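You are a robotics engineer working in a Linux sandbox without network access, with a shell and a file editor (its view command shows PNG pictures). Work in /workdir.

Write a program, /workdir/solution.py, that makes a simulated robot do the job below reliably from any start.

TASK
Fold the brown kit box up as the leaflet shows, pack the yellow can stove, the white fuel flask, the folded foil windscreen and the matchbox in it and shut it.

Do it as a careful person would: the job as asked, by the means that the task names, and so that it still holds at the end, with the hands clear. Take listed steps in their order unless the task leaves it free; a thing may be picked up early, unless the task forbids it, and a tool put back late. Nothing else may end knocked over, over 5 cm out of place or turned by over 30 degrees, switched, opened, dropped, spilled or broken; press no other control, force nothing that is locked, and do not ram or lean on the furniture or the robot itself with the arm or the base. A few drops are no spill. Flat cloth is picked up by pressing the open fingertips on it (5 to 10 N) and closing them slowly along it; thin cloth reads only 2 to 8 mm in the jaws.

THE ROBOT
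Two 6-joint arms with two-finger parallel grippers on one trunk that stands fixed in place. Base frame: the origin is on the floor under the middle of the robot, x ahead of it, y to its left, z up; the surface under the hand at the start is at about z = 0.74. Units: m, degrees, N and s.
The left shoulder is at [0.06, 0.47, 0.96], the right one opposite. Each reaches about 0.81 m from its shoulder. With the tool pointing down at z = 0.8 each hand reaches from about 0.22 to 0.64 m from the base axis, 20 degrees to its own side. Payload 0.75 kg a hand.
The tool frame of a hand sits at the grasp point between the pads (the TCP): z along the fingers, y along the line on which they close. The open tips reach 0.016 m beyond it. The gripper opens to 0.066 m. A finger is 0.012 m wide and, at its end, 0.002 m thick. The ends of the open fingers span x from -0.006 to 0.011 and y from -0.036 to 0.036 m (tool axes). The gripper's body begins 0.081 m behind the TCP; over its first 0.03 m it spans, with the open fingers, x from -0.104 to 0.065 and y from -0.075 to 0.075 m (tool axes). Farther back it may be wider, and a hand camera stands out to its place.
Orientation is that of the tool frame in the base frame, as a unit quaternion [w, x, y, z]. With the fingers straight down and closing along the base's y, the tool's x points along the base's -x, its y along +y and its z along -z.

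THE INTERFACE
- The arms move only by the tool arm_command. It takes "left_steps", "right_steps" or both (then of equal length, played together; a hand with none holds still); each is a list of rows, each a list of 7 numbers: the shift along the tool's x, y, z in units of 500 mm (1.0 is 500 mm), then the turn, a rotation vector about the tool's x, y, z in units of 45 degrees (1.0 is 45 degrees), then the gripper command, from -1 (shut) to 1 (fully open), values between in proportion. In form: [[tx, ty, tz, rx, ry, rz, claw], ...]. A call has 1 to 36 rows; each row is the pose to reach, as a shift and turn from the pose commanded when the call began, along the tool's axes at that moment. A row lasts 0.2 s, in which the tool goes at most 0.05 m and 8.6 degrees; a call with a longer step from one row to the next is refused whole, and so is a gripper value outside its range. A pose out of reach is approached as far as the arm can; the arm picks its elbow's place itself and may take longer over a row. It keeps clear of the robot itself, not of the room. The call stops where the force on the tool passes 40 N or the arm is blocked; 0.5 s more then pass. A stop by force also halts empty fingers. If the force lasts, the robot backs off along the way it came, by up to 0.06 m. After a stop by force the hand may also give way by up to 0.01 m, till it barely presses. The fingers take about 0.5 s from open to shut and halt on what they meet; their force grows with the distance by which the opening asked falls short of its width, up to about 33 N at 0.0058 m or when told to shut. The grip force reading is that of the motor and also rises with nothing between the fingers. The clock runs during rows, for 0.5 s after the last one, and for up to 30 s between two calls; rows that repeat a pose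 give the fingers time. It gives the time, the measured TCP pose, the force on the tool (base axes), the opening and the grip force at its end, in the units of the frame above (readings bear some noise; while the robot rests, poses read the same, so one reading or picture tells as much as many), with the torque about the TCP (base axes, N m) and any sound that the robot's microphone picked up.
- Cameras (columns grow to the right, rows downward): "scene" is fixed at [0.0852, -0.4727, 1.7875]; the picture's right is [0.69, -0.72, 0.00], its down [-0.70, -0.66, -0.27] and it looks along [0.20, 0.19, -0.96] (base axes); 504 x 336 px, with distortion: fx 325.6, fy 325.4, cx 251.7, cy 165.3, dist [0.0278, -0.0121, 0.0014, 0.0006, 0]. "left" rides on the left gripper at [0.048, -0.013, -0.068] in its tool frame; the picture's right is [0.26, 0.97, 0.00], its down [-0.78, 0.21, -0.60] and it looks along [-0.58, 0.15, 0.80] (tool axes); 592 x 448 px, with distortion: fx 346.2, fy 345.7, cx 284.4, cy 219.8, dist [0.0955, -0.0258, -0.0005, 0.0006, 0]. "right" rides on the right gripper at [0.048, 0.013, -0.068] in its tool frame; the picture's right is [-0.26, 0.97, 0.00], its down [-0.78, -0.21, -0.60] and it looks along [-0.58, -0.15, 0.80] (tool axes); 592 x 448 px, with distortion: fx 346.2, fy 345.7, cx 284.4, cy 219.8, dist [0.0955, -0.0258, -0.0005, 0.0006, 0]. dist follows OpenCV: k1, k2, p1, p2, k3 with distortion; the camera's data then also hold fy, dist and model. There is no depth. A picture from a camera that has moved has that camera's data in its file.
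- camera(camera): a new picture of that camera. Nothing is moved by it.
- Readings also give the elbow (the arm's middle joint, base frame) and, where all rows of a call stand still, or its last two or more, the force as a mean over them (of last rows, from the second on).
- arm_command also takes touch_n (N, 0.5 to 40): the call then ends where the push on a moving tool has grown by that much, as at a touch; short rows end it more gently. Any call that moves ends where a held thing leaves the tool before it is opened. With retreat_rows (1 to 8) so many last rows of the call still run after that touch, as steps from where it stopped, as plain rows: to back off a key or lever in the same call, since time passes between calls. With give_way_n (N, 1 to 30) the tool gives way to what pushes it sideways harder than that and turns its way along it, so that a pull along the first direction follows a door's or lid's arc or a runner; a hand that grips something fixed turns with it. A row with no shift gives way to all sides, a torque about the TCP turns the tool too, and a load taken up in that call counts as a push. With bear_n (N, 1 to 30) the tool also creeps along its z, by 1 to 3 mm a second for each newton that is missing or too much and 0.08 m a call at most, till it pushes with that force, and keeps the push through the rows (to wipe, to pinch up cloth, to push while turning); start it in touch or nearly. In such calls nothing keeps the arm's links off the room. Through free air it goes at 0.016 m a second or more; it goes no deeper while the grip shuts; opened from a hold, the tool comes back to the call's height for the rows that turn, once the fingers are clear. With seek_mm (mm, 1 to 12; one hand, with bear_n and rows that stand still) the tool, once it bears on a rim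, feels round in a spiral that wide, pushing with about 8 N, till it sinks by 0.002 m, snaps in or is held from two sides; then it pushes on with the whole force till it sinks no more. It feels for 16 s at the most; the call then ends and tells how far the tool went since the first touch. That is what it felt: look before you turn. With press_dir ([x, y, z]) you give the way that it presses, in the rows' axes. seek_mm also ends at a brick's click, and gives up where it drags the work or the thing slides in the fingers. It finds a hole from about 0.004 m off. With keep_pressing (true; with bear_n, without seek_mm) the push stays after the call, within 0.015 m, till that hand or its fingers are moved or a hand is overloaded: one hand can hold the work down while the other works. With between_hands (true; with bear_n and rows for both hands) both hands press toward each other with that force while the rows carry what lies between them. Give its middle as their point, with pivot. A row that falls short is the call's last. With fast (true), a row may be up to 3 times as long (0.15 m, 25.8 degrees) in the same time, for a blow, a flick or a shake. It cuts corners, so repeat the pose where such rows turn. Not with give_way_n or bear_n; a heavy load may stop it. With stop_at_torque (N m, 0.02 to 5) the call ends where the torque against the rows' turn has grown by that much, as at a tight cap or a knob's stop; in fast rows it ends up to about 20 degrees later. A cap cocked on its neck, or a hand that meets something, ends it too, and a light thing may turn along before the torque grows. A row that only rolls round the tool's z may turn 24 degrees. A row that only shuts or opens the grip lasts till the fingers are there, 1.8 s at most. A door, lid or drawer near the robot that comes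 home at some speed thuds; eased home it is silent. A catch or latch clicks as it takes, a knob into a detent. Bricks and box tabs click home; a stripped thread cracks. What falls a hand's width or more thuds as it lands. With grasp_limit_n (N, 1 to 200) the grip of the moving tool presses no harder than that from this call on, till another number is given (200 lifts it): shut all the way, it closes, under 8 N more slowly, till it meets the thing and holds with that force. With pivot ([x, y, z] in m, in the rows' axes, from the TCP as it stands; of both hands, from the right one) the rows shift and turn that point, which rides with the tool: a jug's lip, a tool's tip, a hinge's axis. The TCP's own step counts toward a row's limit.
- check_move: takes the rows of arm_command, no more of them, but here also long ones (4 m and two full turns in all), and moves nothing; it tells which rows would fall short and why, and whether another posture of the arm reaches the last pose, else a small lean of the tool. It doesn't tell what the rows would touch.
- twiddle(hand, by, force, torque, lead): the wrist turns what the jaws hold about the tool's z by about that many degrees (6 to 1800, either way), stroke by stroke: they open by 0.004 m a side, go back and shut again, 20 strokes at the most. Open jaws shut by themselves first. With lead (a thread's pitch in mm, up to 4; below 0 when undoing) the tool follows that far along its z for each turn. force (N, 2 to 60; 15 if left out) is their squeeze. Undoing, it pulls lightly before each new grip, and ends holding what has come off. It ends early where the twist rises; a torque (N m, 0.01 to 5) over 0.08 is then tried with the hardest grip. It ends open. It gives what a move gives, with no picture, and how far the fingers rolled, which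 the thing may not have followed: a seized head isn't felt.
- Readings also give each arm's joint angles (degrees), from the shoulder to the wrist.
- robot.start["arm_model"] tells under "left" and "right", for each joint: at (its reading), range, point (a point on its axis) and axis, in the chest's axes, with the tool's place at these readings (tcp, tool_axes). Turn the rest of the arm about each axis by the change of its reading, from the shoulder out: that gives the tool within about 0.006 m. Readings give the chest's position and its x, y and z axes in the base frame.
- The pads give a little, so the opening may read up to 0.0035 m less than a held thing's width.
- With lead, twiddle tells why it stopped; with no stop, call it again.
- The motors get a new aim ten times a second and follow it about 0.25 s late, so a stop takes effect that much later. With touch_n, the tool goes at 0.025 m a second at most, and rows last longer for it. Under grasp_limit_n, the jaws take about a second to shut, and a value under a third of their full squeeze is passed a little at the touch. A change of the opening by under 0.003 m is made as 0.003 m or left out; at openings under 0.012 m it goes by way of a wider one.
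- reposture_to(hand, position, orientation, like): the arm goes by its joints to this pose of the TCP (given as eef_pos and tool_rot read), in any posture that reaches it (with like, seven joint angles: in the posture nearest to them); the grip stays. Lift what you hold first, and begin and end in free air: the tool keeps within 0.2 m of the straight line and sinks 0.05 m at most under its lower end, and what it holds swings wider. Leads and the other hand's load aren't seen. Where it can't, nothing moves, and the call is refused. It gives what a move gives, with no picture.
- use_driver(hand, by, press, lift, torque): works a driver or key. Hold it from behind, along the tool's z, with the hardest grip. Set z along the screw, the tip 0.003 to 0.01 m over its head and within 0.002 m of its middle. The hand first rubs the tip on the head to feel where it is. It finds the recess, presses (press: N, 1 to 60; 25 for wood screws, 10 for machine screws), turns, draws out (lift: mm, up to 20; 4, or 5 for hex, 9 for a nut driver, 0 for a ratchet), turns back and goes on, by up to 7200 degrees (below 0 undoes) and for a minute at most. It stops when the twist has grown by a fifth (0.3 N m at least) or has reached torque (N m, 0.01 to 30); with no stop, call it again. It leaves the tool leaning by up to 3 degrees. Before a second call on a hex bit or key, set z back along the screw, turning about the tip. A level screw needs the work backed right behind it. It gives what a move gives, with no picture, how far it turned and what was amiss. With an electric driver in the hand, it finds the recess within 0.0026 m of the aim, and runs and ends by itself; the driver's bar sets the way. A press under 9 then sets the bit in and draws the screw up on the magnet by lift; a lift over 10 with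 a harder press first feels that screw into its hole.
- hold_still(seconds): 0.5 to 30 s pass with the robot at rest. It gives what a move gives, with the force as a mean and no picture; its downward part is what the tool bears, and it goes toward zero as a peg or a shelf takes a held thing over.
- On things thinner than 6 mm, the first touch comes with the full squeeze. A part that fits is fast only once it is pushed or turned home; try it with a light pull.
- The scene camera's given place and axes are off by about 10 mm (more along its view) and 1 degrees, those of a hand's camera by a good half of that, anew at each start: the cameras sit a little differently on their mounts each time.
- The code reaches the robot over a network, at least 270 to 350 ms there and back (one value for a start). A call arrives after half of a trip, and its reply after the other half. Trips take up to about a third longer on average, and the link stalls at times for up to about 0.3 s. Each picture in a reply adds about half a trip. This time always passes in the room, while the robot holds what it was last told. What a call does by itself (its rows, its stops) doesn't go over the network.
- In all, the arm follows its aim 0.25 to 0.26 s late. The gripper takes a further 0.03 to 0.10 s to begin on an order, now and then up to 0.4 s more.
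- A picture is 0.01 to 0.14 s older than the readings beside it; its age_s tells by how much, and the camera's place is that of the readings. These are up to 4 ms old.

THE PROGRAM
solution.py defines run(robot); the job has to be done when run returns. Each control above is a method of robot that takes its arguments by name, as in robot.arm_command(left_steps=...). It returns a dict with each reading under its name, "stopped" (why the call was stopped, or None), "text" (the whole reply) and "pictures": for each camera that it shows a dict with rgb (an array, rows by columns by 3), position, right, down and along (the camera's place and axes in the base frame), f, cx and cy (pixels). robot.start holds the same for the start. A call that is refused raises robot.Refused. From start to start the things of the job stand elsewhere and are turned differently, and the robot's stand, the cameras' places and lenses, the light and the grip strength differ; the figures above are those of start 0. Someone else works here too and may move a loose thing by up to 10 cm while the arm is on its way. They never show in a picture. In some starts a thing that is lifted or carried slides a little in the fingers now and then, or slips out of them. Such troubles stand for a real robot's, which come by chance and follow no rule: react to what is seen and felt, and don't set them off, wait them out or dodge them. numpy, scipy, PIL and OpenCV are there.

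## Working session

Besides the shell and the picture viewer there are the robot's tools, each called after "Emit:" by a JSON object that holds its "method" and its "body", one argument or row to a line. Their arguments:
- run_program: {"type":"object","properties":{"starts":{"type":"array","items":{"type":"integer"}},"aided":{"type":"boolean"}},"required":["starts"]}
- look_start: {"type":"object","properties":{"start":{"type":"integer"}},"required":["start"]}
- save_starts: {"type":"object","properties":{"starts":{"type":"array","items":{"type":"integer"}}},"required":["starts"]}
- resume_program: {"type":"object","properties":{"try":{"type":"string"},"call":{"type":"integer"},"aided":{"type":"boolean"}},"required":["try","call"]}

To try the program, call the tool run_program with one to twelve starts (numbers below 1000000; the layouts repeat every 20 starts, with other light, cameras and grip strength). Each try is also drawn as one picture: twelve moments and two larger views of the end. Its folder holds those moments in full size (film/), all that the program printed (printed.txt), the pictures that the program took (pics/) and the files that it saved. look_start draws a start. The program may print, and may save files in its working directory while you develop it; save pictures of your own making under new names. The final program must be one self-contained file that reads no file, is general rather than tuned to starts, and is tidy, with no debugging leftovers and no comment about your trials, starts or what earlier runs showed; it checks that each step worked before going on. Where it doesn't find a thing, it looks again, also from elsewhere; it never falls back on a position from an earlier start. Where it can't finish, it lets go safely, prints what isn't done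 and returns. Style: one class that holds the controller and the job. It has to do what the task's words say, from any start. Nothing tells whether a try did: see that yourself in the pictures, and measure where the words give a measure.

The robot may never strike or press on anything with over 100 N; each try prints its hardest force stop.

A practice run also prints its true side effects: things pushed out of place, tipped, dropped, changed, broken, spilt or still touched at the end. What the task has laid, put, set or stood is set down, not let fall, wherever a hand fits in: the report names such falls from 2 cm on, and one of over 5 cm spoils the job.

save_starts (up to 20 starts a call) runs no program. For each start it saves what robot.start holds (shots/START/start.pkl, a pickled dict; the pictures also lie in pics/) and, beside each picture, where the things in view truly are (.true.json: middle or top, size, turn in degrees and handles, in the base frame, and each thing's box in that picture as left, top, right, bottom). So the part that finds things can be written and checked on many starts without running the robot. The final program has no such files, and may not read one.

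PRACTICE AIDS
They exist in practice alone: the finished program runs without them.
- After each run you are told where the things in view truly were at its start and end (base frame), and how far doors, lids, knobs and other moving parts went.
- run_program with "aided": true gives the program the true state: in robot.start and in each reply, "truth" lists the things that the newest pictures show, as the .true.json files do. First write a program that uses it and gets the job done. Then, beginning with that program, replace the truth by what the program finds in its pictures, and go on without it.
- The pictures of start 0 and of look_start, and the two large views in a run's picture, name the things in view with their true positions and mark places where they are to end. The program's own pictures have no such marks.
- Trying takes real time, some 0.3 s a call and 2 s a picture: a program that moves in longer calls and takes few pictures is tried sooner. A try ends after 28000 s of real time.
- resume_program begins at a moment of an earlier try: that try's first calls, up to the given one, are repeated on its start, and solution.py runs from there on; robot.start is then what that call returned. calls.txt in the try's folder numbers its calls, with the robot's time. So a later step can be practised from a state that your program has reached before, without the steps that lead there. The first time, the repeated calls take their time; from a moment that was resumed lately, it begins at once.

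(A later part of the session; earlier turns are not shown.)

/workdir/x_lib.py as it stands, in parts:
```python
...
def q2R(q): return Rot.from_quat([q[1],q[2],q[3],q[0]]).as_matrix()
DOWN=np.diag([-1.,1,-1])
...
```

Emit:
{"method": "run_program", "body": {
  "starts": [6,17,12],
  "aided": true
}}

```text
start 6: the program ran to its end; ended at 117 s after 94 calls; force stops 0; side effects: none; picture: runs/005_start6/film.png
truly, at the start (base frame, m): brown kit box middle [0.315, -0.181, 0.741], turned -174.0 degrees; yellow can stove middle [0.43, 0.078, 0.772], turned 160.0 degrees; brown kit box inside top [0.315, -0.183, 0.743], turned -174.0 degrees; white fuel flask middle [0.424, 0.177, 0.761], turned 160.0 degrees; folded foil windscreen middle [0.453, 0.256, 0.758], turned 160.0 degrees; matchbox middle [0.35, 0.108, 0.757], turned -110.0 degrees; kit goods board middle [0.422, 0.172, 0.75], turned 160.0 degrees; brown kit box front wall middle [0.302, -0.059, 0.741], turned to -0.0 degrees (shut 90.0, open 0.0); brown kit box wall top middle [0.298, -0.029, 0.741], turned to -0.0 degrees (shut 90.0, open 0.0); brown kit box left side middle [0.438, -0.168, 0.741], turned to 0.0 degrees (shut 90.0, open 0.0); brown kit box left front ear middle [0.424, -0.046, 0.741], turned to -0.0 degrees (shut 90.0, open 0.0); brown kit box inner wall middle [0.295, 0.0, 0.741], turned to -0.0 degrees (shut 90.0, open 0.0); brown kit box right side middle [0.193, -0.195, 0.741], turned to 0.0 degrees (shut 90.0, open 0.0); brown kit box right front ear middle [0.179, -0.073, 0.741], turned to -0.0 degrees (shut 90.0, open 0.0); brown kit box back wall middle [0.329, -0.304, 0.741], turned to -0.0 degrees (shut 90.0, open 0.0); brown kit box left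 back ear middle [0.451, -0.29, 0.741], turned to 0.0 degrees (shut 90.0, open 0.0)
truly, at the end (base frame, m): brown kit box middle [0.315, -0.181, 0.741], turned -174.0 degrees; yellow can stove middle [0.43, 0.078, 0.772], turned 160.0 degrees; brown kit box inside top [0.315, -0.183, 0.743], turned -174.0 degrees; folded foil windscreen middle [0.453, 0.256, 0.758], turned 160.0 degrees; matchbox middle [0.35, 0.108, 0.757], turned -110.0 degrees; brown kit box inner wall middle [0.295, 0.0, 0.741], turned to -0.0 degrees (shut 90.0, open 0.0); brown kit box wall top middle [0.298, -0.029, 0.741], turned to -0.0 degrees (shut 90.0, open 0.0); brown kit box front wall middle [0.302, -0.059, 0.741], turned to -0.0 degrees (shut 90.0, open 0.0); kit goods board middle [0.422, 0.172, 0.75], turned 160.0 degrees; brown kit box left front ear middle [0.424, -0.046, 0.741], turned to -0.0 degrees (shut 90.0, open 0.0); brown kit box right front ear middle [0.179, -0.073, 0.741], turned to -0.0 degrees (shut 90.0, open 0.0); brown kit box left side middle [0.438, -0.168, 0.741], turned to 0.0 degrees (shut 90.0, open 0.0); brown kit box lid flap middle [0.354, -0.534, 0.741], turned to 0.0 degrees (shut 90.0, open 0.0); brown kit box right side middle [0.193, -0.195, 0.741], turned to 0.0 degrees (shut 90.0, open 0.0); brown kit box right lid wing middle [0.23, -0.437, 0.741], turned to 0.0 degrees (shut 90.0, open 0.0); brown kit box lid middle [0.342, -0.421, 0.741], turned to 0.0 degrees (shut 90.0, open 0.0)
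truly, parts that move: brown kit box front wall turns from 90 (shut) to 0 (open) degrees: -0 at the start, -0 to -0 on the way, -0 at the end; brown kit box wall top turns from 90 (shut) to 0 (open) degrees: -0 at the start, -0 to -0 on the way, -0 at the end; brown kit box left side turns from 90 (shut) to 0 (open) degrees: 0 at the start, 0 to 0 on the way, 0 at the end; brown kit box left front ear turns from 90 (shut) to 0 (open) degrees: -0 at the start, -0 to -0 on the way, -0 at the end; brown kit box inner wall turns from 90 (shut) to 0 (open) degrees: -0 at the start, -0 to -0 on the way, -0 at the end; brown kit box right side turns from 90 (shut) to 0 (open) degrees: 0 at the start, 0 to 0 on the way, 0 at the end; brown kit box right front ear turns from 90 (shut) to 0 (open) degrees: -0 at the start, -0 to -0 on the way, -0 at the end; brown kit box back wall turns from 90 (shut) to 0 (open) degrees: -0 at the start, -0 to -0 on the way, -0 at the end

start 17: the program ran to its end; ended at 119 s after 94 calls; force stops 0; side effects: none; picture: runs/005_start17/film.png
truly, at the start (base frame, m): brown kit box middle [0.409, -0.329, 0.741], turned -179.0 degrees; yellow can stove middle [0.402, -0.044, 0.772], turned 110.0 degrees; brown kit box inside top [0.409, -0.331, 0.743], turned -179.0 degrees; white fuel flask middle [0.473, 0.025, 0.761], turned 110.0 degrees; folded foil windscreen middle [0.553, 0.054, 0.758], turned 110.0 degrees; matchbox middle [0.373, 0.036, 0.757], turned -160.0 degrees; brown kit box front wall middle [0.407, -0.206, 0.741], turned to -0.0 degrees (shut 90.0, open 0.0); brown kit box wall top middle [0.406, -0.176, 0.741], turned to -0.0 degrees (shut 90.0, open 0.0); brown kit box right side middle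 [0.286, -0.331, 0.741], turned to 0.0 degrees (shut 90.0, open 0.0); brown kit box inner wall middle [0.405, -0.146, 0.741], turned to -0.0 degrees (shut 90.0, open 0.0); brown kit box right front ear middle [0.284, -0.209, 0.741], turned to -0.0 degrees (shut 90.0, open 0.0); brown kit box left side middle [0.532, -0.326, 0.741], turned to 0.0 degrees (shut 90.0, open 0.0); brown kit box left front ear middle [0.53, -0.204, 0.741], turned to -0.0 degrees (shut 90.0, open 0.0); brown kit box back wall middle [0.412, -0.452, 0.741], turned to -0.0 degrees (shut 90.0, open 0.0); brown kit box right back ear middle [0.289, -0.454, 0.741], turned to 0.0 degrees (shut 90.0, open 0.0); brown kit box left back ear middle [0.535, -0.449, 0.741], turned to 0.0 degrees (shut 90.0, open 0.0)
truly, at the end (base frame, m): brown kit box middle [0.409, -0.329, 0.741], turned -179.0 degrees; yellow can stove middle [0.402, -0.044, 0.772], turned 110.0 degrees; brown kit box inside top [0.409, -0.331, 0.743], turned -179.0 degrees; white fuel flask middle [0.473, 0.025, 0.761], turned 110.0 degrees; folded foil windscreen middle [0.553, 0.054, 0.758], turned 110.0 degrees; matchbox middle [0.373, 0.036, 0.757], turned -160.0 degrees; kit goods board middle [0.468, 0.023, 0.75], turned 110.0 degrees; brown kit box inner wall middle [0.405, -0.146, 0.741], turned to -0.0 degrees (shut 90.0, open 0.0); brown kit box wall top middle [0.406, -0.176, 0.741], turned to -0.0 degrees (shut 90.0, open 0.0); brown kit box front wall middle [0.407, -0.206, 0.741], turned to -0.0 degrees (shut 90.0, open 0.0); brown kit box right front ear middle [0.284, -0.209, 0.741], turned to -0.0 degrees (shut 90.0, open 0.0); brown kit box right lid wing middle [0.301, -0.576, 0.741], turned to 0.0 degrees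 (shut 90.0, open 0.0); brown kit box lid flap middle [0.416, -0.684, 0.741], turned to 0.0 degrees (shut 90.0, open 0.0); brown kit box left front ear middle [0.53, -0.204, 0.741], turned to -0.0 degrees (shut 90.0, open 0.0); brown kit box lid middle [0.414, -0.57, 0.741], turned to 0.0 degrees (shut 90.0, open 0.0); brown kit box right back ear middle [0.289, -0.454, 0.741], turned to 0.0 degrees (shut 90.0, open 0.0)
truly, parts that move: brown kit box front wall turns from 90 (shut) to 0 (open) degrees: -0 at the start, -0 to -0 on the way, -0 at the end; brown kit box wall top turns from 90 (shut) to 0 (open) degrees: -0 at the start, -0 to -0 on the way, -0 at the end; brown kit box right side turns from 90 (shut) to 0 (open) degrees: 0 at the start, 0 to 0 on the way, 0 at the end; brown kit box inner wall turns from 90 (shut) to 0 (open) degrees: -0 at the start, -0 to -0 on the way, -0 at the end; brown kit box right front ear turns from 90 (shut) to 0 (open) degrees: -0 at the start, -0 to -0 on the way, -0 at the end; brown kit box left side turns from 90 (shut) to 0 (open) degrees: 0 at the start, 0 to 0 on the way, 0 at the end; brown kit box left front ear turns from 90 (shut) to 0 (open) degrees: -0 at the start, -0 to -0 on the way, -0 at the end; brown kit box back wall turns from 90 (shut) to 0 (open) degrees: -0 at the start, -0 to -0 on the way, -0 at the end
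STOP stopped in row 19 (right hand): the arm was blocked (hand on something outside); the commanded pose is now the measured one
STOP stopped in row 2 (right hand): the arm was blocked (hand on something outside); the commanded pose is now the measured one

start 12: the program ran to its end; ended at 126 s after 95 calls; force stops 0; side effects: none; picture: runs/005_start12/film.png
truly, at the start (base frame, m): brown kit box middle [0.474, -0.259, 0.741], turned 157.0 degrees; yellow can stove middle [0.599, 0.075, 0.772], turned -105.0 degrees; brown kit box inside top [0.473, -0.261, 0.743], turned 157.0 degrees; white fuel flask middle [0.501, 0.06, 0.761], turned -105.0 degrees; folded foil windscreen middle [0.419, 0.083, 0.758], turned -105.0 degrees; matchbox middle [0.576, -0.007, 0.757], turned -15.0 degrees; brown kit box right side middle [0.36, -0.212, 0.741], turned to 0.0 degrees (shut 90.0, open 0.0); brown kit box back wall middle [0.426, -0.373, 0.741], turned to -0.0 degrees (shut 90.0, open 0.0); brown kit box right back ear middle [0.313, -0.325, 0.741], turned to 0.0 degrees (shut 90.0, open 0.0); brown kit box front wall middle [0.521, -0.146, 0.741], turned to -0.0 degrees (shut 90.0, open 0.0); brown kit box right front ear middle [0.408, -0.099, 0.741], turned to -0.0 degrees (shut 90.0, open 0.0); kit goods board middle [0.506, 0.059, 0.75], turned -105.0 degrees; brown kit box wall top middle [0.533, -0.118, 0.741], turned to -0.0 degrees (shut 90.0, open 0.0); brown kit box left side middle [0.587, -0.307, 0.741], turned to 0.0 degrees (shut 90.0, open 0.0); brown kit box inner wall middle [0.544, -0.091, 0.741], turned to -0.0 degrees (shut 90.0, open 0.0); brown kit box left back ear middle [0.539, -0.42, 0.741], turned to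 0.0 degrees (shut 90.0, open 0.0)
truly, at the end (base frame, m): brown kit box middle [0.474, -0.259, 0.741], turned 157.0 degrees; yellow can stove middle [0.599, 0.075, 0.772], turned -105.0 degrees; white fuel flask middle [0.501, 0.06, 0.761], turned -105.0 degrees; folded foil windscreen middle [0.419, 0.083, 0.758], turned -105.0 degrees; matchbox middle [0.576, -0.007, 0.757], turned -15.0 degrees; brown kit box right front ear middle [0.408, -0.099, 0.741], turned to -0.0 degrees (shut 90.0, open 0.0); brown kit box lid flap middle [0.336, -0.586, 0.741], turned to 0.0 degrees (shut 90.0, open 0.0); kit goods board middle [0.506, 0.059, 0.75], turned -105.0 degrees; brown kit box lid middle [0.38, -0.482, 0.741], turned to 0.0 degrees (shut 90.0, open 0.0); brown kit box right side middle [0.36, -0.212, 0.741], turned to 0.0 degrees (shut 90.0, open 0.0); brown kit box inner wall middle [0.544, -0.091, 0.741], turned to -0.0 degrees (shut 90.0, open 0.0); brown kit box wall top middle [0.533, -0.118, 0.741], turned to -0.0 degrees (shut 90.0, open 0.0); brown kit box right lid wing middle [0.274, -0.441, 0.741], turned to 0.0 degrees (shut 90.0, open 0.0); brown kit box front wall middle [0.521, -0.146, 0.741], turned to -0.0 degrees (shut 90.0, open 0.0); brown kit box left lid wing middle [0.483, -0.529, 0.741], turned to 0.0 degrees (shut 90.0, open 0.0); brown kit box back wall middle [0.426, -0.373, 0.741], turned to -0.0 degrees (shut 90.0, open 0.0)
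truly, parts that move: brown kit box right side turns from 90 (shut) to 0 (open) degrees: 0 at the start, 0 to 0 on the way, 0 at the end; brown kit box back wall turns from 90 (shut) to 0 (open) degrees: -0 at the start, -0 to -0 on the way, -0 at the end; brown kit box right back ear turns from 90 (shut) to 0 (open) degrees: 0 at the start, 0 to 0 on the way, 0 at the end; brown kit box front wall turns from 90 (shut) to 0 (open) degrees: -0 at the start, -0 to -0 on the way, -0 at the end; brown kit box right front ear turns from 90 (shut) to 0 (open) degrees: -0 at the start, -0 to -0 on the way, -0 at the end; brown kit box wall top turns from 90 (shut) to 0 (open) degrees: -0 at the start, -0 to -0 on the way, -0 at the end; brown kit box left side turns from 90 (shut) to 0 (open) degrees: 0 at the start, 0 to 0 on the way, 0 at the end; brown kit box inner wall turns from 90 (shut) to 0 (open) degrees: -0 at the start, -0 to -0 on the way, -0 at the end
```

```bash
cd /workdir; cat > x_kin.py <<'E'
SHOULDER={'left':np.array([.06,.47,.96]),'right':np.array([.06,-.47,.96])}
MIRROR={'left':np.array([-1,1,1,-1,1,-1]),'right':np.ones(6)}
UP=np.hypot(.06,.3); FORE=.3; HAND=.1998; BEND=np.degrees(np.arctan2(.06,.3))
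def rot(axis,a):
    c,s=np.cos(np.radians(a)),np.sin(np.radians(a))
    return np.array([[[1,0,0],[0,c,-s],[0,s,c]],[[c,0,s],[0,1,0],[-s,0,c]],[[c,-s,0],[s,c,0],[0,0,1]]][axis])
def fk(h,q,full=False):
    A=rot(2,q[0]); e=SHOULDER[h]+A@rot(1,q[1])@[.06,0,.3]
    B=A@rot(1,q[1]+q[2]-90); w=e+B[:,0]*FORE
    Cc=B@rot(0,q[3])@rot(1,q[4]); R=Cc@rot(0,q[5])@rot(1,90); p=w+R[:,2]*HAND
    if full: return p,R,np.array([SHOULDER[h],SHOULDER[h],e,w,w,w]),np.array([A[:,2],A[:,1],A[:,1],B[:,0],Cc[:,1],Cc[:,0]])
    return p,R
def ik(h,p,R,near):
    w=p-R[:,2]*HAND-SHOULDER[h]; a=np.degrees(np.arctan2(w[1],w[0])); r=np.hypot(w[0],w[1]); d=np.linalg.norm(w)
    d=min(d,UP+FORE-1e-4)
    inner=np.degrees(np.arccos((UP**2+FORE**2-d*d)/(2*UP*FORE))); lift=np.degrees(np.arccos((UP**2+d*d-FORE**2)/(2*UP*d)))
    s=90-np.degrees(np.arctan2(w[2],r))-lift-BEND; e=180-inner+BEND
    M=(rot(2,a)@rot(1,s+e-90)).T@R@rot(1,-90)
    b=np.degrees(np.arccos(np.clip(M[0,0],-1,1))); f=np.degrees(np.arctan2(M[1,0],-M[2,0])); t=np.degrees(np.arctan2(M[0,1],M[0,2]))
    best=None
    for c in([f,b,t],[f+180,-b,t+180]):
        c=np.array(c); c[[0,2]]=(c[[0,2]]-near[[3,5]]+180)%360-180+near[[3,5]]
        if best is None or np.abs(c-near[3:]).sum()<np.abs(best-near[3:]).sum(): best=c
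    return np.array([a,s,e,*best])
def joints(o,h): return np.delete(o[h+'_joint angles'],2)*MIRROR[h]
E
python3 - <<'E'
exec(open('x_lib.py').read()); exec(open('x_kin.py').read())
np.set_printoptions(linewidth=200,suppress=True,precision=2)
for run in ['005_start6','005_start17','005_start12']:
  L=pickle.load(open(f'runs/{run}/log.pkl','rb'))
  for h in H:
    prev=None; D=[];E=[];T=[]
    for o in L:
        if o['tag']!='move': continue
        q=joints(o,h); p,R=fk(h,q); 
        qm=ik(h,np.array(o[h+'_eef_pos']),q2R(o[h+'_tool_rot']),q)
        qc=ik(h,o['cmd'][h][0],o['cmd'][h][1],q)
        if prev is not None and np.abs(qc-prev).max()>.01 and not o['stopped']:
            _,_,P,A=fk(h,q,True); F=np.array(o[h+'_contact_force']); M=np.array(o[h+'_wrist_torque'])
            tau=np.array([A[j]@(np.cross(p-P[j],F)+M) for j in range(6)])
            D.append(qc-prev); E.append(q-qc); T.append(tau)
            if run=='005_start6' and h=='right' and len(D)<14: print(q,'fkerr',(p-o[h+'_eef_pos'])*1e3,'dq',np.round(qc-prev),'err',q-qc,'tau',tau)
        prev=qc
    D,E,T=map(np.array,(D,E,T))
    print(run,h)
    for j in range(6):
        a=D[:,j]>2; b=D[:,j]<-2
        print('  ',j,'up %.2f+-%.2f down %.2f+-%.2f'%(np.median(E[a,j]),E[a,j].std(),np.median(E[b,j]),E[b,j].std()), 'tau/err',np.polyfit(E[:,j],T[:,j],1))
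E
```

```text
005_start6 left
   0 up -0.37+-0.28 down 0.44+-0.16 tau/err [-0.08  0.38]
   1 up -0.51+-0.53 down 0.40+-0.62 tau/err [0.15 0.37]
   2 up -0.52+-1.27 down 0.81+-0.66 tau/err [-0.17 -1.08]
   3 up -0.15+-0.47 down 0.26+-0.71 tau/err [-0.14 -0.06]
   4 up -0.59+-0.87 down 0.14+-1.16 tau/err [ 0.61 -0.44]
   5 up -0.35+-0.33 down 0.68+-0.59 tau/err [ 0.1  -0.04]
[ 46.5  13.4 107.7  -4.9  88.   -6.6] fkerr [ 0.3   0.65 -0.29] dq [ -6.  -6.  37.  -5.  -3. -59.] err [ 0.32  0.7  -0.69  0.4  -0.21  0.32] tau [ 0.5  -0.18 -3.19  0.27 -1.84  0.06]
[ -4.8 -12.6 137.4   4.   63.4 -58.9] fkerr [ 0.91 -0.25  0.15] dq [-51. -26.  29.   8. -24. -51.] err [ 0.02  0.53  0.15  1.11 -0.77 -0.59] tau [-0.08 -0.4  -2.88  0.12 -1.52  0.07]
[ -7.2 -11.4 135.8   5.   65.  -60.4] fkerr [ 0.19 -0.07 -0.1 ] dq [-2.  2. -3.  1.  1. -1.] err [ 0.04  0.01  1.16  1.06 -0.66 -0.84] tau [0.23 0.68 2.85 0.06 1.28 0.11]
[52.1 18.3 97.   6.8 79.8 -4.1] fkerr [-0.02  0.3   0.13] dq [ 59.  30. -38.   3.  15.  56.] err [-0.14 -0.58  0.7   0.13 -0.53 -0.35] tau [ 0.11  0.43  2.69 -0.34  1.55 -0.13]
[ -2.3   2.2 129.1  36.   56.5  64.6] fkerr [ 0.13  0.08 -0.27] dq [-55. -18.  33.  28. -24.  70.] err [ 0.27  0.9  -0.2   1.07  0.27 -1.25] tau [-0.56  0.11 -2.69  0.27 -1.62 -0.17]
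[ -2.3  -0.7 131.8  34.3  54.   67.7] fkerr [ 0.54 -0.15  0.17] dq [ 0. -3.  3. -2. -2.  3.] err [ 0.06  0.76 -0.02  1.7   0.03 -1.53] tau [-0.64  0.15 -2.37  0.37 -1.46 -0.03]
[ 55.7   7.8 109.3 -13.3  82.1   6.9] fkerr [0.29 0.52 0.06] dq [ 58.  10. -23. -46.  28. -63.] err [-0.22 -0.39  0.48  0.38 -0.3   0.53] tau [-0.48  0.21  1.8   0.1   1.07  0.1 ]
[  8.7   3.1 120.9  16.8  69.4  14.1] fkerr [ 0.67  0.04 -0.18] dq [-47.  -5.  12.  30. -13.   9.] err [ 0.    0.08 -0.19  0.81 -0.1  -0.98] tau [ 0.05 -0.58 -1.62  0.18 -0.75 -0.08]
[ 10.4   3.7 118.6  16.3  72.9  14.5] fkerr [ 0.58 -0.02 -0.13] dq [ 2.  1. -3. -1.  4.  1.] err [-0.45 -0.46  0.99  0.97 -0.37 -1.1 ] tau [-0.08  0.44  2.68 -0.52  1.34 -0.04]
[ 39.1   6.5 116.   21.5  61.6  79.8] fkerr [ 0.56  0.61 -0.09] dq [ 28.   3.  -2.   6. -12.  65.] err [-0.18 -0.73  0.82  0.32 -0.05 -0.8 ] tau [ 0.39  0.6   3.11 -0.61  1.74 -0.13]
[ -4.4   8.  125.7  53.7  63.9  52.6] fkerr [ 0.41  0.03 -0.16] dq [-44.   1.  10.  32.   2. -27.] err [ 0.25 -0.33  0.29  0.92 -0.04 -0.69] tau [-0.21 -1.28 -1.23  0.49  0.03  0.05]
[ -5.   10.  125.7  57.   63.5  48.4] fkerr [ 0.15  0.29 -0.2 ] dq [-1.  2. -0.  3. -1. -4.] err [ 0.35  0.    0.41  0.91  0.62 -0.47] tau [ 0.89 -0.27  1.01 -0.14  0.97  0.08]
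[  3.   -9.1 134.3  -1.3  67.8 -44.6] fkerr [0.55 0.11 0.14] dq [  9. -20.   9. -59.   5. -93.] err [-0.35  0.83 -0.41  1.36 -0.15 -0.31] tau [-0.27 -0.37 -2.77 -0.07 -1.46  0.12]
005_start6 right
   0 up -0.22+-0.12 down 0.10+-0.24 tau/err [ 0.05 -0.03]
   1 up -0.51+-0.12 down 0.76+-0.40 tau/err [0.05 0.15]
   2 up -0.02+-0.28 down 0.78+-0.26 tau/err [ 4.  -1.3]
   3 up 0.70+-0.43 down 0.44+-0.54 tau/err [ 0.12 -0.05]
   4 up -0.34+-0.26 down -0.10+-0.31 tau/err [-0.33 -0.06]
   5 up -0.89+-0.39 down -0.00+-0.44 tau/err [0.11 0.05]
005_start17 left
   0 up -0.11+-0.28 down 0.19+-0.57 tau/err [-0.36  0.14]
   1 up -0.54+-1.31 down 0.18+-1.71 tau/err [-0.15  0.39]
   2 up 3.56+-2.84 down 1.51+-2.93 tau/err [ 0.12 -0.19]
   3 up 1.12+-1.06 down 0.34+-0.48 tau/err [-0.05  0.01]
   4 up -2.81+-2.20 down -3.45+-1.80 tau/err [0.2  0.38]
   5 up -3.26+-1.27 down -3.70+-2.56 tau/err [0.02 0.04]
005_start17 right
   0 up 0.21+-0.14 down 0.43+-0.24 tau/err [0.28 0.09]
   1 up -0.30+-0.51 down 0.60+-0.62 tau/err [-0.19  0.31]
   2 up 0.31+-0.81 down 0.87+-0.50 tau/err [ 2.22 -0.3 ]
   3 up -1.62+-0.56 down -1.13+-0.43 tau/err [0.07 0.05]
   4 up -0.67+-0.34 down -0.47+-0.53 tau/err [-1.2   0.11]
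   5 up 0.52+-0.45 down 1.02+-0.37 tau/err [ 0.13 -0.09]
005_start12 left
   0 up -2.20+-5.97 down -2.77+-2.94 tau/err [0.02 0.1 ]
   1 up -1.42+-11.53 down 11.69+-8.98 tau/err [0.01 0.14]
   2 up -27.32+-14.22 down -16.66+-23.50 tau/err [-0.01 -0.58]
   3 up 4.74+-8.91 down 0.43+-6.08 tau/err [0.   0.02]
   4 up 7.19+-18.15 down 22.64+-13.18 tau/err [-0.  -0.3]
   5 up 52.87+-18.91 down 59.97+-6.37 tau/err [ 0.   -0.09]
005_start12 right
   0 up -0.06+-0.33 down 0.23+-0.53 tau/err [-0.05  0.19]
   1 up -1.00+-0.30 down -0.02+-0.50 tau/err [0.1  0.47]
   2 up 0.38+-0.30 down 1.58+-0.66 tau/err [ 1.96 -1.51]
   3 up -0.00+-0.47 down 0.38+-0.67 tau/err [-0.07 -0.06]
   4 up -0.93+-0.39 down -0.42+-0.24 tau/err [-0.04  0.39]
   5 up -0.35+-0.55 down -0.35+-0.93 tau/err [ 0.03 -0.  ]
```

```bash
cd /workdir; python3 - <<'E'
exec(open('x_lib.py').read()); exec(open('x_kin.py').read())
np.set_printoptions(linewidth=200,suppress=True,precision=2)
L=pickle.load(open('runs/005_start12/log.pkl','rb'))
print(L[1]['pictures']['scene']['position'])
for i,o in enumerate(L):
    if o['stopped']:
        for k in(i-2,i-1,i): print(k,L[k]['tag'],L[k]['right_eef_pos'],L[k]['right_joint angles'],L[k]['right_elbow'],L[k]['right_contact_force'])
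        print(o['text'][:400])
import collections
ex=collections.Counter()
for run in ['005_start6','005_start17','005_start12']:
    for o in pickle.load(open(f'runs/{run}/log.pkl','rb')):
        for l in o['text'].split('\n'):
            if not l.split(':')[0] in o and 'allow a turn' not in l: ex[(run,l[:200])]+=1
for k,v in ex.items(): print(k,v)
for i in range(20):
    d=pickle.load(open(f'shots/{i}/start.pkl','rb')); print(i,d['pictures']['scene']['position'],d['pictures']['scene']['f'],d['left_eef_pos'],d['left_tool_rot'],d['right_eef_pos'],d['right_tool_rot'],d['pictures']['right']['f'])
E
```

```text
[ 0.08 -0.88  1.37]
0 [ 0.09 -0.47  1.79] 325.6 [0.3482, 0.0552, 0.9864] [-0.006, 0.004, 1.0, 0.01] [0.3524, -0.2248, 1.0307] [-0.007, -0.001, 1.0, -0.006] 346.2
1 [ 0.06 -0.32  1.82] 350.9 [0.3395, 0.0972, 1.0] [-0.007, 0.002, 1.0, 0.009] [0.3212, -0.1483, 1.055] [-0.007, -0.002, 1.0, -0.01] 346.2
2 [-0.31  0.94  1.88] 452.2 [0.3495, 0.0466, 0.978] [-0.007, 0.003, 1.0, 0.01] [0.447, -0.354, 1.047] [-0.011, -0.001, 1.0, -0.004] 346.2
3 [-0.5   0.44  2.19] 452.2 [0.3483, 0.0563, 0.9717] [-0.007, 0.002, 1.0, 0.011] [0.4028, -0.2711, 0.9796] [-0.009, -0.002, 1.0, -0.005] 346.2
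4 [ 0.2  -0.42  1.83] 374.8 [0.3479, 0.0595, 1.0198] [-0.006, 0.003, 1.0, 0.01] [0.4315, -0.4049, 1.0284] [-0.01, 0.0, 1.0, -0.002] 346.2
5 [ 0.29 -0.38  1.86] 439.6 [0.3336, 0.1179, 1.0493] [-0.007, 0.002, 1.0, 0.009] [0.3147, -0.161, 1.0695] [-0.006, -0.003, 1.0, -0.009] 346.2
6 [-0.   -0.27  1.76] 452.2 [0.3208, 0.1496, 1.0119] [-0.007, 0.002, 1.0, 0.009] [0.3341, -0.1132, 1.0238] [-0.007, -0.004, 1.0, -0.01] 346.2
7 [ 0.1  -0.09  2.03] 452.2 [0.4168, 0.7647, 0.989] [-0.01, -0.002, 1.0, -0.007] [0.3752, -0.1819, 1.0066] [-0.008, -0.003, 1.0, -0.007] 346.2
8 [-0.15 -0.31  2.13] 452.2 [0.353, 0.007, 1.0044] [-0.006, 0.003, 1.0, 0.009] [0.3404, -0.388, 1.058] [-0.008, 0.0, 1.0, -0.003] 346.2
9 [ 0.31 -0.18  1.84] 422.0 [0.3397, 0.0959, 0.9993] [-0.008, 0.002, 1.0, 0.009] [0.3607, -0.2101, 1.0088] [-0.008, -0.001, 1.0, -0.007] 346.2
10 [ 0.02 -0.53  2.11] 452.2 [0.3316, 0.1231, 1.0118] [-0.007, 0.0, 1.0, 0.009] [0.3558, -0.219, 1.0616] [-0.009, -0.002, 1.0, -0.006] 346.2
11 [-0.07  0.12  2.1 ] 452.2 [0.3369, 0.1047, 0.9882] [-0.007, 0.003, 1.0, 0.009] [0.4461, -0.3002, 1.0135] [-0.01, -0.002, 1.0, -0.004] 346.2
12 [ 0.08 -0.88  1.37] 325.4 [0.3373, 0.1053, 1.0165] [-0.006, 0.002, 1.0, 0.009] [0.4149, -0.2472, 1.0274] [-0.009, -0.001, 1.0, -0.006] 346.2
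13 [-0.   -0.38  2.09] 452.2 [0.3271, 0.1333, 1.0156] [-0.007, 0.002, 1.0, 0.009] [0.3321, -0.1183, 1.0207] [-0.006, -0.003, 1.0, -0.009] 346.2
14 [0.14 0.1  1.77] 318.5 [0.3926, 0.2254, 0.9777] [-0.009, 0.001, 1.0, 0.006] [0.3197, -0.1506, 1.029] [-0.007, -0.002, 1.0, -0.009] 346.2
15 [ 0.21 -0.73  1.67] 266.1 [0.2723, 0.0978, 1.0591] [-0.005, 0.002, 1.0, 0.009] [0.3308, -0.1237, 1.0528] [-0.007, -0.004, 1.0, -0.008] 346.2
16 [ 0.17 -0.35  1.82] 309.6 [0.2838, 0.0554, 1.0725] [-0.005, 0.003, 1.0, 0.011] [0.3485, -0.2309, 1.0478] [-0.008, -0.001, 1.0, -0.006] 346.2
17 [-0.06 -0.3   2.08] 452.2 [0.2852, 0.0488, 1.0568] [-0.005, 0.003, 1.0, 0.01] [0.3967, -0.2802, 1.0192] [-0.01, -0.001, 1.0, -0.004] 346.2
18 [ 0.28 -0.5   1.8 ] 342.1 [0.3485, 0.0476, 0.9667] [-0.007, 0.003, 1.0, 0.01] [0.3047, -0.3277, 1.005] [-0.008, -0.001, 1.0, -0.004] 346.2
19 [ 0.04 -0.38  2.13] 452.2 [0.3538, 0.2229, 1.0251] [-0.008, 0.001, 1.0, 0.007] [0.2842, -0.0446, 1.063] [-0.006, -0.004, 1.0, -0.01] 346.2
```

```bash
cd /workdir; python3 - <<'E'
exec(open('x_lib.py').read()); exec(open('x_kin.py').read())
np.set_printoptions(linewidth=200,suppress=True,precision=2)
L=pickle.load(open('runs/005_start17/log.pkl','rb'))
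for i,o in enumerate(L):
    if o['stopped']:
        for k in(i-1,i): print(k,L[k]['tag'],L[k]['right_eef_pos'],L[k]['right_joint angles'],L[k]['right_elbow'],L[k]['right_contact_force'],L[k]['left_eef_pos'])
print(L[20]['text'][-500:])
for r in('17','12'):
  L=pickle.load(open(f'runs/005_start{r}/log.pkl','rb'))
  for i,o in enumerate(L[45:]):
    if o['tag']=='move':
        q=joints(o,'left'); print(q,ik('left',*o['cmd']['left'][:2],q))
E
```

```text
Traceback (most recent call last):
  File "<stdin>", line 6, in <module>
KeyError: 'right_eef_pos'
```

```bash
cd /workdir; python3 - <<'E'
exec(open('x_lib.py').read()); exec(open('x_kin.py').read())
np.set_printoptions(linewidth=200,suppress=True,precision=1)
L=pickle.load(open('runs/005_start17/log.pkl','rb'))
print(L[1].keys(),L[1]['text'])
L=[o for o in L if o['tag']=='move']
for i,o in enumerate(L):
    if o['stopped']:
        for k in(i-1,i): print(k,L[k]['tag'],L[k]['right_eef_pos'],L[k]['right_joint angles'],L[k]['right_elbow'],L[k]['right_contact_force'],L[k]['left_eef_pos'])
for r in('17','12'):
  L=pickle.load(open(f'runs/005_start{r}/log.pkl','rb'))
  for i,o in enumerate([o for o in L if o['tag']=='move'][-24:-10]):
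        q=joints(o,'left'); print(q,ik('left',*o['cmd']['left'][:2],q)-q)
E
```

```text
dict_keys(['stopped', 'text', 'taken', 'truth', 'pictures', 'tag', 'cmd']) taken
4 move [0.3539, -0.2295, 0.8688] [32.7, 12.1, 0.0, 114.2, 16.4, 50.6, 47.8] [0.162, -0.4049, 1.2409] [-6.7, -3.3, 1.8] [0.2996, 0.2987, 0.9992]
5 move [0.328, -0.8788, 0.9162] [-63.2, 53.8, 0.0, 37.1, 17.9, 116.4, -122.8] [0.1849, -0.7171, 1.0891] [2.6, -4.5, 0.8] [0.2993, 0.2991, 0.9995]
5 move [0.328, -0.8788, 0.9162] [-63.2, 53.8, 0.0, 37.1, 17.9, 116.4, -122.8] [0.1849, -0.7171, 1.0891] [2.6, -4.5, 0.8] [0.2993, 0.2991, 0.9995]
6 move [0.3268, -0.878, 0.9203] [-63.2, 53.7, 0.0, 36.3, 17.7, 117.5, -122.7] [0.1849, -0.7171, 1.0891] [2.8, -5.5, 1.5] [0.2993, 0.299, 0.9995]
[-35.  -11.  113.8  -0.8  77.2 -35.1] [-0.3 -0.  -0.   0.8  0.1 -0.2]
[-35.  -11.  113.8  -0.8  77.2 -35.1] [-0.3 -0.  -0.   0.8  0.1 -0.2]
[-35.  -11.  113.8  -0.8  77.2 -35.1] [-0.3 -0.  -0.   0.8  0.1 -0.2]
[-48.   41.   51.7 -10.2  76.8  42.9] [-0.5 -0.2  0.1  0.2 -0.2  0.4]
[-45.8  31.7  69.1 -12.8  65.6  41.7] [ 0.1 -1.6  0.8  0.2 -0.3 -0.3]
[-45.8  32.2  64.6 -12.6  68.6  41.7] [-0.4 -0.  -0.   0.4 -0.2  0.8]
[-57.7  24.4  80.6  -0.   78.6   5. ] [-0.2 -1.8  1.6  0.3 -0.3 -0.3]
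[-51.6  26.2  75.8   0.1  76.9 -17.4] [ 0.  -0.1  0.1  0.4 -0.4 -0.6]
[-51.6  25.   77.2   0.7  75.1 -19.7] [ 0.3 -1.6  1.1  0.4 -0.5 -0.2]
[-53.1  59.5  14.9   0.2 114.8   1.2] [-0.8  1.1 -1.5  0.7  1.6  3.4]
[-51.9  36.8  62.1  -5.8  69.   27.3] [ 0.1  2.2 -6.  -0.9  4.5  3.5]
[-51.8  36.7  60.   -8.6  70.6  28.7] [ 0.1  3.4 -7.8 -0.8  5.4  2.8]
[-52.1  22.1  90.8 -17.5  52.7  52.9] [ 0.   1.2 -3.9 -0.3  4.4  3.1]
[-56.3   8.8  98.   -2.5  57.9  10.2] [ 0.7  1.6 -3.9 -1.1  4.   4.4]
[-35.2 -11.1 113.9  -0.3  77.1 -35.1] [-0.1  0.1 -0.1  0.3  0.2 -0.2]
[-35.2 -11.1 113.9  -0.3  77.1 -35.1] [-0.1  0.1 -0.1  0.3  0.2 -0.2]
[-35.1 -11.2 113.9  -0.3  77.1 -35.1] [-0.2  0.2 -0.1  0.3  0.2 -0.2]
[-63.   56.1  16.2  10.9 118.5  45.1] [-0.2  1.4 -2.8  0.1  1.3  0.4]
[-63.   56.4  16.7  10.6 118.   41.7] [  8.3   6.3  -3.3 -13.4  -2.4 -54.9]
[-63.   46.2  36.4   9.7 106.1  38.8] [  6.9   7.   -5.9  -9.6  -0.2 -53.3]
[-50.9  36.8  53.2 -13.7  98.7 111.9] [ -0.3 -11.2  28.4  -2.  -34.9 -50.6]
[-47.8  29.9  64.1  -8.4  81.   54.9] [ -4.9 -12.1  28.4  10.8 -23.8 -65.1]
[-46.9  27.2  70.2  -8.6  76.6  55.5] [ -6.9 -10.8  26.3  12.4 -22.6 -68.1]
[-52.5  44.6  33.8   9.8 102.2  96.4] [  2.2 -14.8  36.1  -4.7 -15.7 -57.6]
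[-46.   34.4  55.1  -8.2  98.6 120. ] [ -3.6 -18.1  38.1  -3.4 -33.9 -55.8]
[-45.6  34.3  55.   -9.5  98.7 121. ] [ -3.6 -18.2  39.2  -2.5 -35.9 -55.3]
[-62.9  40.   50.8  14.7  97.3  65.5] [  5.7  10.9 -10.9 -11.6   6.2 -53.3]
[-57.7  36.5  50.5  -1.1  95.2  75.4] [  2.2  -2.1  11.1  -0.2 -14.6 -55.2]
```

```bash
cd /workdir; python3 - <<'E'
exec(open('x_lib.py').read()); exec(open('x_kin.py').read())
np.set_printoptions(linewidth=200,suppress=True,precision=3)
L=pickle.load(open(f'runs/005_start12/log.pkl','rb'))
M=[o for o in L if o['tag']=='move'][-24:-10]
for o in M[3:6]: print(o['t'],o['cmd']['left'][0],o['left_eef_pos'],{k:v for k,v in o.items() if k not in L[0] and k not in('cmd',)})
print(M[4]['text'][:300], '...', M[4]['text'][-400:])
E
```

```text
78.6 [0.329 0.011 0.975] [0.3302, 0.0132, 0.9755] {"left joints allow a turn about the tool's z of": [130.0, -220.0]}
80.3 [0.369 0.019 0.921] [0.3299, 0.012, 0.9709] {'left hand out of reach, approached as far as the arm can': 'row 1 (row 1: the arm is stretched; short by 0.005 m and 4.0 degrees)', "left joints allow a turn about the tool's z of": [130.0, -210.0]}
82.0 [0.362 0.021 0.928] [0.3274, 0.0172, 0.9685] {"left joints allow a turn about the tool's z of": [130.0, -210.0]}
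t: 80.3
left_eef_pos: [0.3299, 0.012, 0.9709]
left_tool_rot: [-0.078, 0.763, 0.634, 0.101]
left_contact_force: [2.0, -3.0, 0.6]
left_wrist_torque: [0.1, -0.03, -0.03]
left_width: 0.066
left_finger_force: 0.1
left_joint angles: [63.0, 56.4, 0.0, 16.7, -10.6, 118.0, -41.7]
left_elbow: [0.1878, 0.218,  ... , 0.017]
right_contact_force: [0.6, 0.0, -2.9]
right_wrist_torque: [-0.04, -0.07, -0.05]
right_width: 0.066
right_finger_force: 0.1
right_joint angles: [-38.2, -11.4, 0.0, 106.3, 1.6, 86.1, -38.1]
right_elbow: [0.059, -0.469, 1.266]
left joints allow a turn about the tool's z of: [130.0, -210.0]
chest position: [-0.0002, -0.0, 0.9601]
chest axes: [[1.0, 0.0, 0.0], [0.0, 1.0, 0.0], [0.0, 0.0, 1.0]]
```

```bash
cd /workdir; python3 - <<'E'
exec(open('x_lib.py').read()); exec(open('x_kin.py').read())
from scipy.optimize import least_squares
np.set_printoptions(linewidth=200,suppress=True,precision=2)
for run,h in [('005_start6','right'),('005_start12','right'),('005_start6','left')]:
    L=pickle.load(open(f'runs/{run}/log.pkl','rb'))
    p0,R0,_=L[0]['cmd'][h]; M=[]; prev=None
    for o in L:
        if o['tag']!='move': continue
        if any('out of reach' in k for k in o): break
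        if prev is None or np.abs(o['cmd'][h][0]-prev).max()>1e-6: M.append(o)
        prev=o['cmd'][h][0]
    Q=np.array([joints(o,h) for o in M]); Q0=joints(L[0],h)
    def qc(x):
        T=DOWN@R0.T
        return np.array([ik(h,p0+x+T@(o['cmd'][h][0]-p0),T@o['cmd'][h][1],q) for o,q in zip(M,Q)])
    def grav(q):
        p,R,P,A=fk(h,q,True)
        pts=[(P[1]+P[2])/2,(P[2]+P[3])/2,P[3]+R[:,2]*.09]; m=[.8,.9,.9]
        return np.array([sum(A[j]@np.cross(pts[k]-P[j],[0,0,-9.8*m[k]]) for k in range(3) if k>=[0,0,1,2,2,2][j]) for j in range(6)])
    G=np.array([grav(q) for q in Q])
    def res(x):
        C=qc(x[:3]*1e-3); D=np.diff(np.vstack([Q0,Q]),axis=0)
        E=Q-C+np.sign(D)*x[3:9]-G*x[9:15]
        return np.r_[np.where(np.abs(D)>.4,E,0).ravel(),x[9:]*.01]
    r=least_squares(res,np.zeros(15),loss='soft_l1',f_scale=.1)
    print(run,h,len(M),'p0',r.x[:3],'dead',r.x[3:9],'sag',r.x[9:],'rms',r.fun[:-6].reshape(-1,6).std(0))
    if run=='005_start6' and h=='right': print(np.c_[np.diff(np.vstack([Q0,Q]),axis=0).round(),Q-qc(r.x[:3]*1e-3)][:16])
E
```

```text
005_start6 right 26 p0 [ 2.6  -0.06  8.5 ] dead [0.23 0.53 0.58 0.13 0.15 0.35] sag [-0.    0.13  0.14  1.01  0.05  0.  ] rms [0.13 0.21 0.18 0.13 0.22 0.18]
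[[  0.     0.     0.     0.    -0.     0.     0.3    0.72   0.59   0.    -0.11  -0.1 ]
 [ -6.    -6.    37.    -5.    -3.   -59.     0.56   1.35  -0.17   0.11  -0.01   0.23]
 [-51.   -26.    30.     9.   -25.   -52.     0.32   0.83  -0.04  -0.26  -0.21   0.06]
 [ -2.     1.    -2.     1.     2.    -2.     0.38   0.31   0.94  -0.33  -0.14  -0.15]
 [ 59.    30.   -39.     2.    15.    56.     0.13   0.07   1.33   0.01  -0.41  -0.49]
 [-54.   -16.    32.    29.   -23.    69.     0.46   1.22  -0.27  -0.51   0.35  -0.35]
 [  0.    -3.     3.    -2.    -2.     3.     0.25   1.07  -0.11   0.08   0.16  -0.6 ]
 [ 58.     8.   -23.   -48.    28.   -61.     0.01   0.24   1.     0.33  -0.11   0.27]
 [-47.    -5.    12.    30.   -13.     7.     0.27   0.57  -0.14  -0.33   0.19  -0.43]
 [  2.     1.    -2.    -0.     4.     0.    -0.16   0.07   1.06  -0.09  -0.08  -0.61]
 [ 29.     3.    -3.     5.   -11.    65.     0.05  -0.09   1.23  -0.18   0.23  -0.67]
 [-44.     2.    10.    32.     2.   -27.     0.38  -0.04   0.24  -0.53  -0.24   0.12]
 [ -1.     2.     0.     3.    -0.    -4.     0.45   0.28   0.37  -0.57   0.36   0.34]
 [  8.   -19.     9.   -58.     4.   -93.    -0.08   1.21  -0.49   0.16   0.43   0.17]
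 [ 45.    14.   -18.    18.   -14.    59.    -0.11   0.17   0.98  -0.2    0.51  -0.84]
 [  0.    -0.    -0.     1.     3.    -1.    -0.14   1.26   0.21  -0.25  -0.1   -0.03]]
005_start12 right 27 p0 [-1.05  0.88  4.59] dead [0.19 0.51 0.44 0.17 0.17 0.28] sag [-0.    0.04  0.21  0.5   0.5   0.  ] rms [0.2  0.36 0.35 0.22 0.21 0.3 ]
005_start6 left 16 p0 [ 1.65 -0.2   1.12] dead [ 0.33  0.55  0.46  0.21 -0.41  0.69] sag [0.   0.06 0.   2.72 6.9  0.  ] rms [0.16 0.56 1.18 0.63 0.91 0.49]
```

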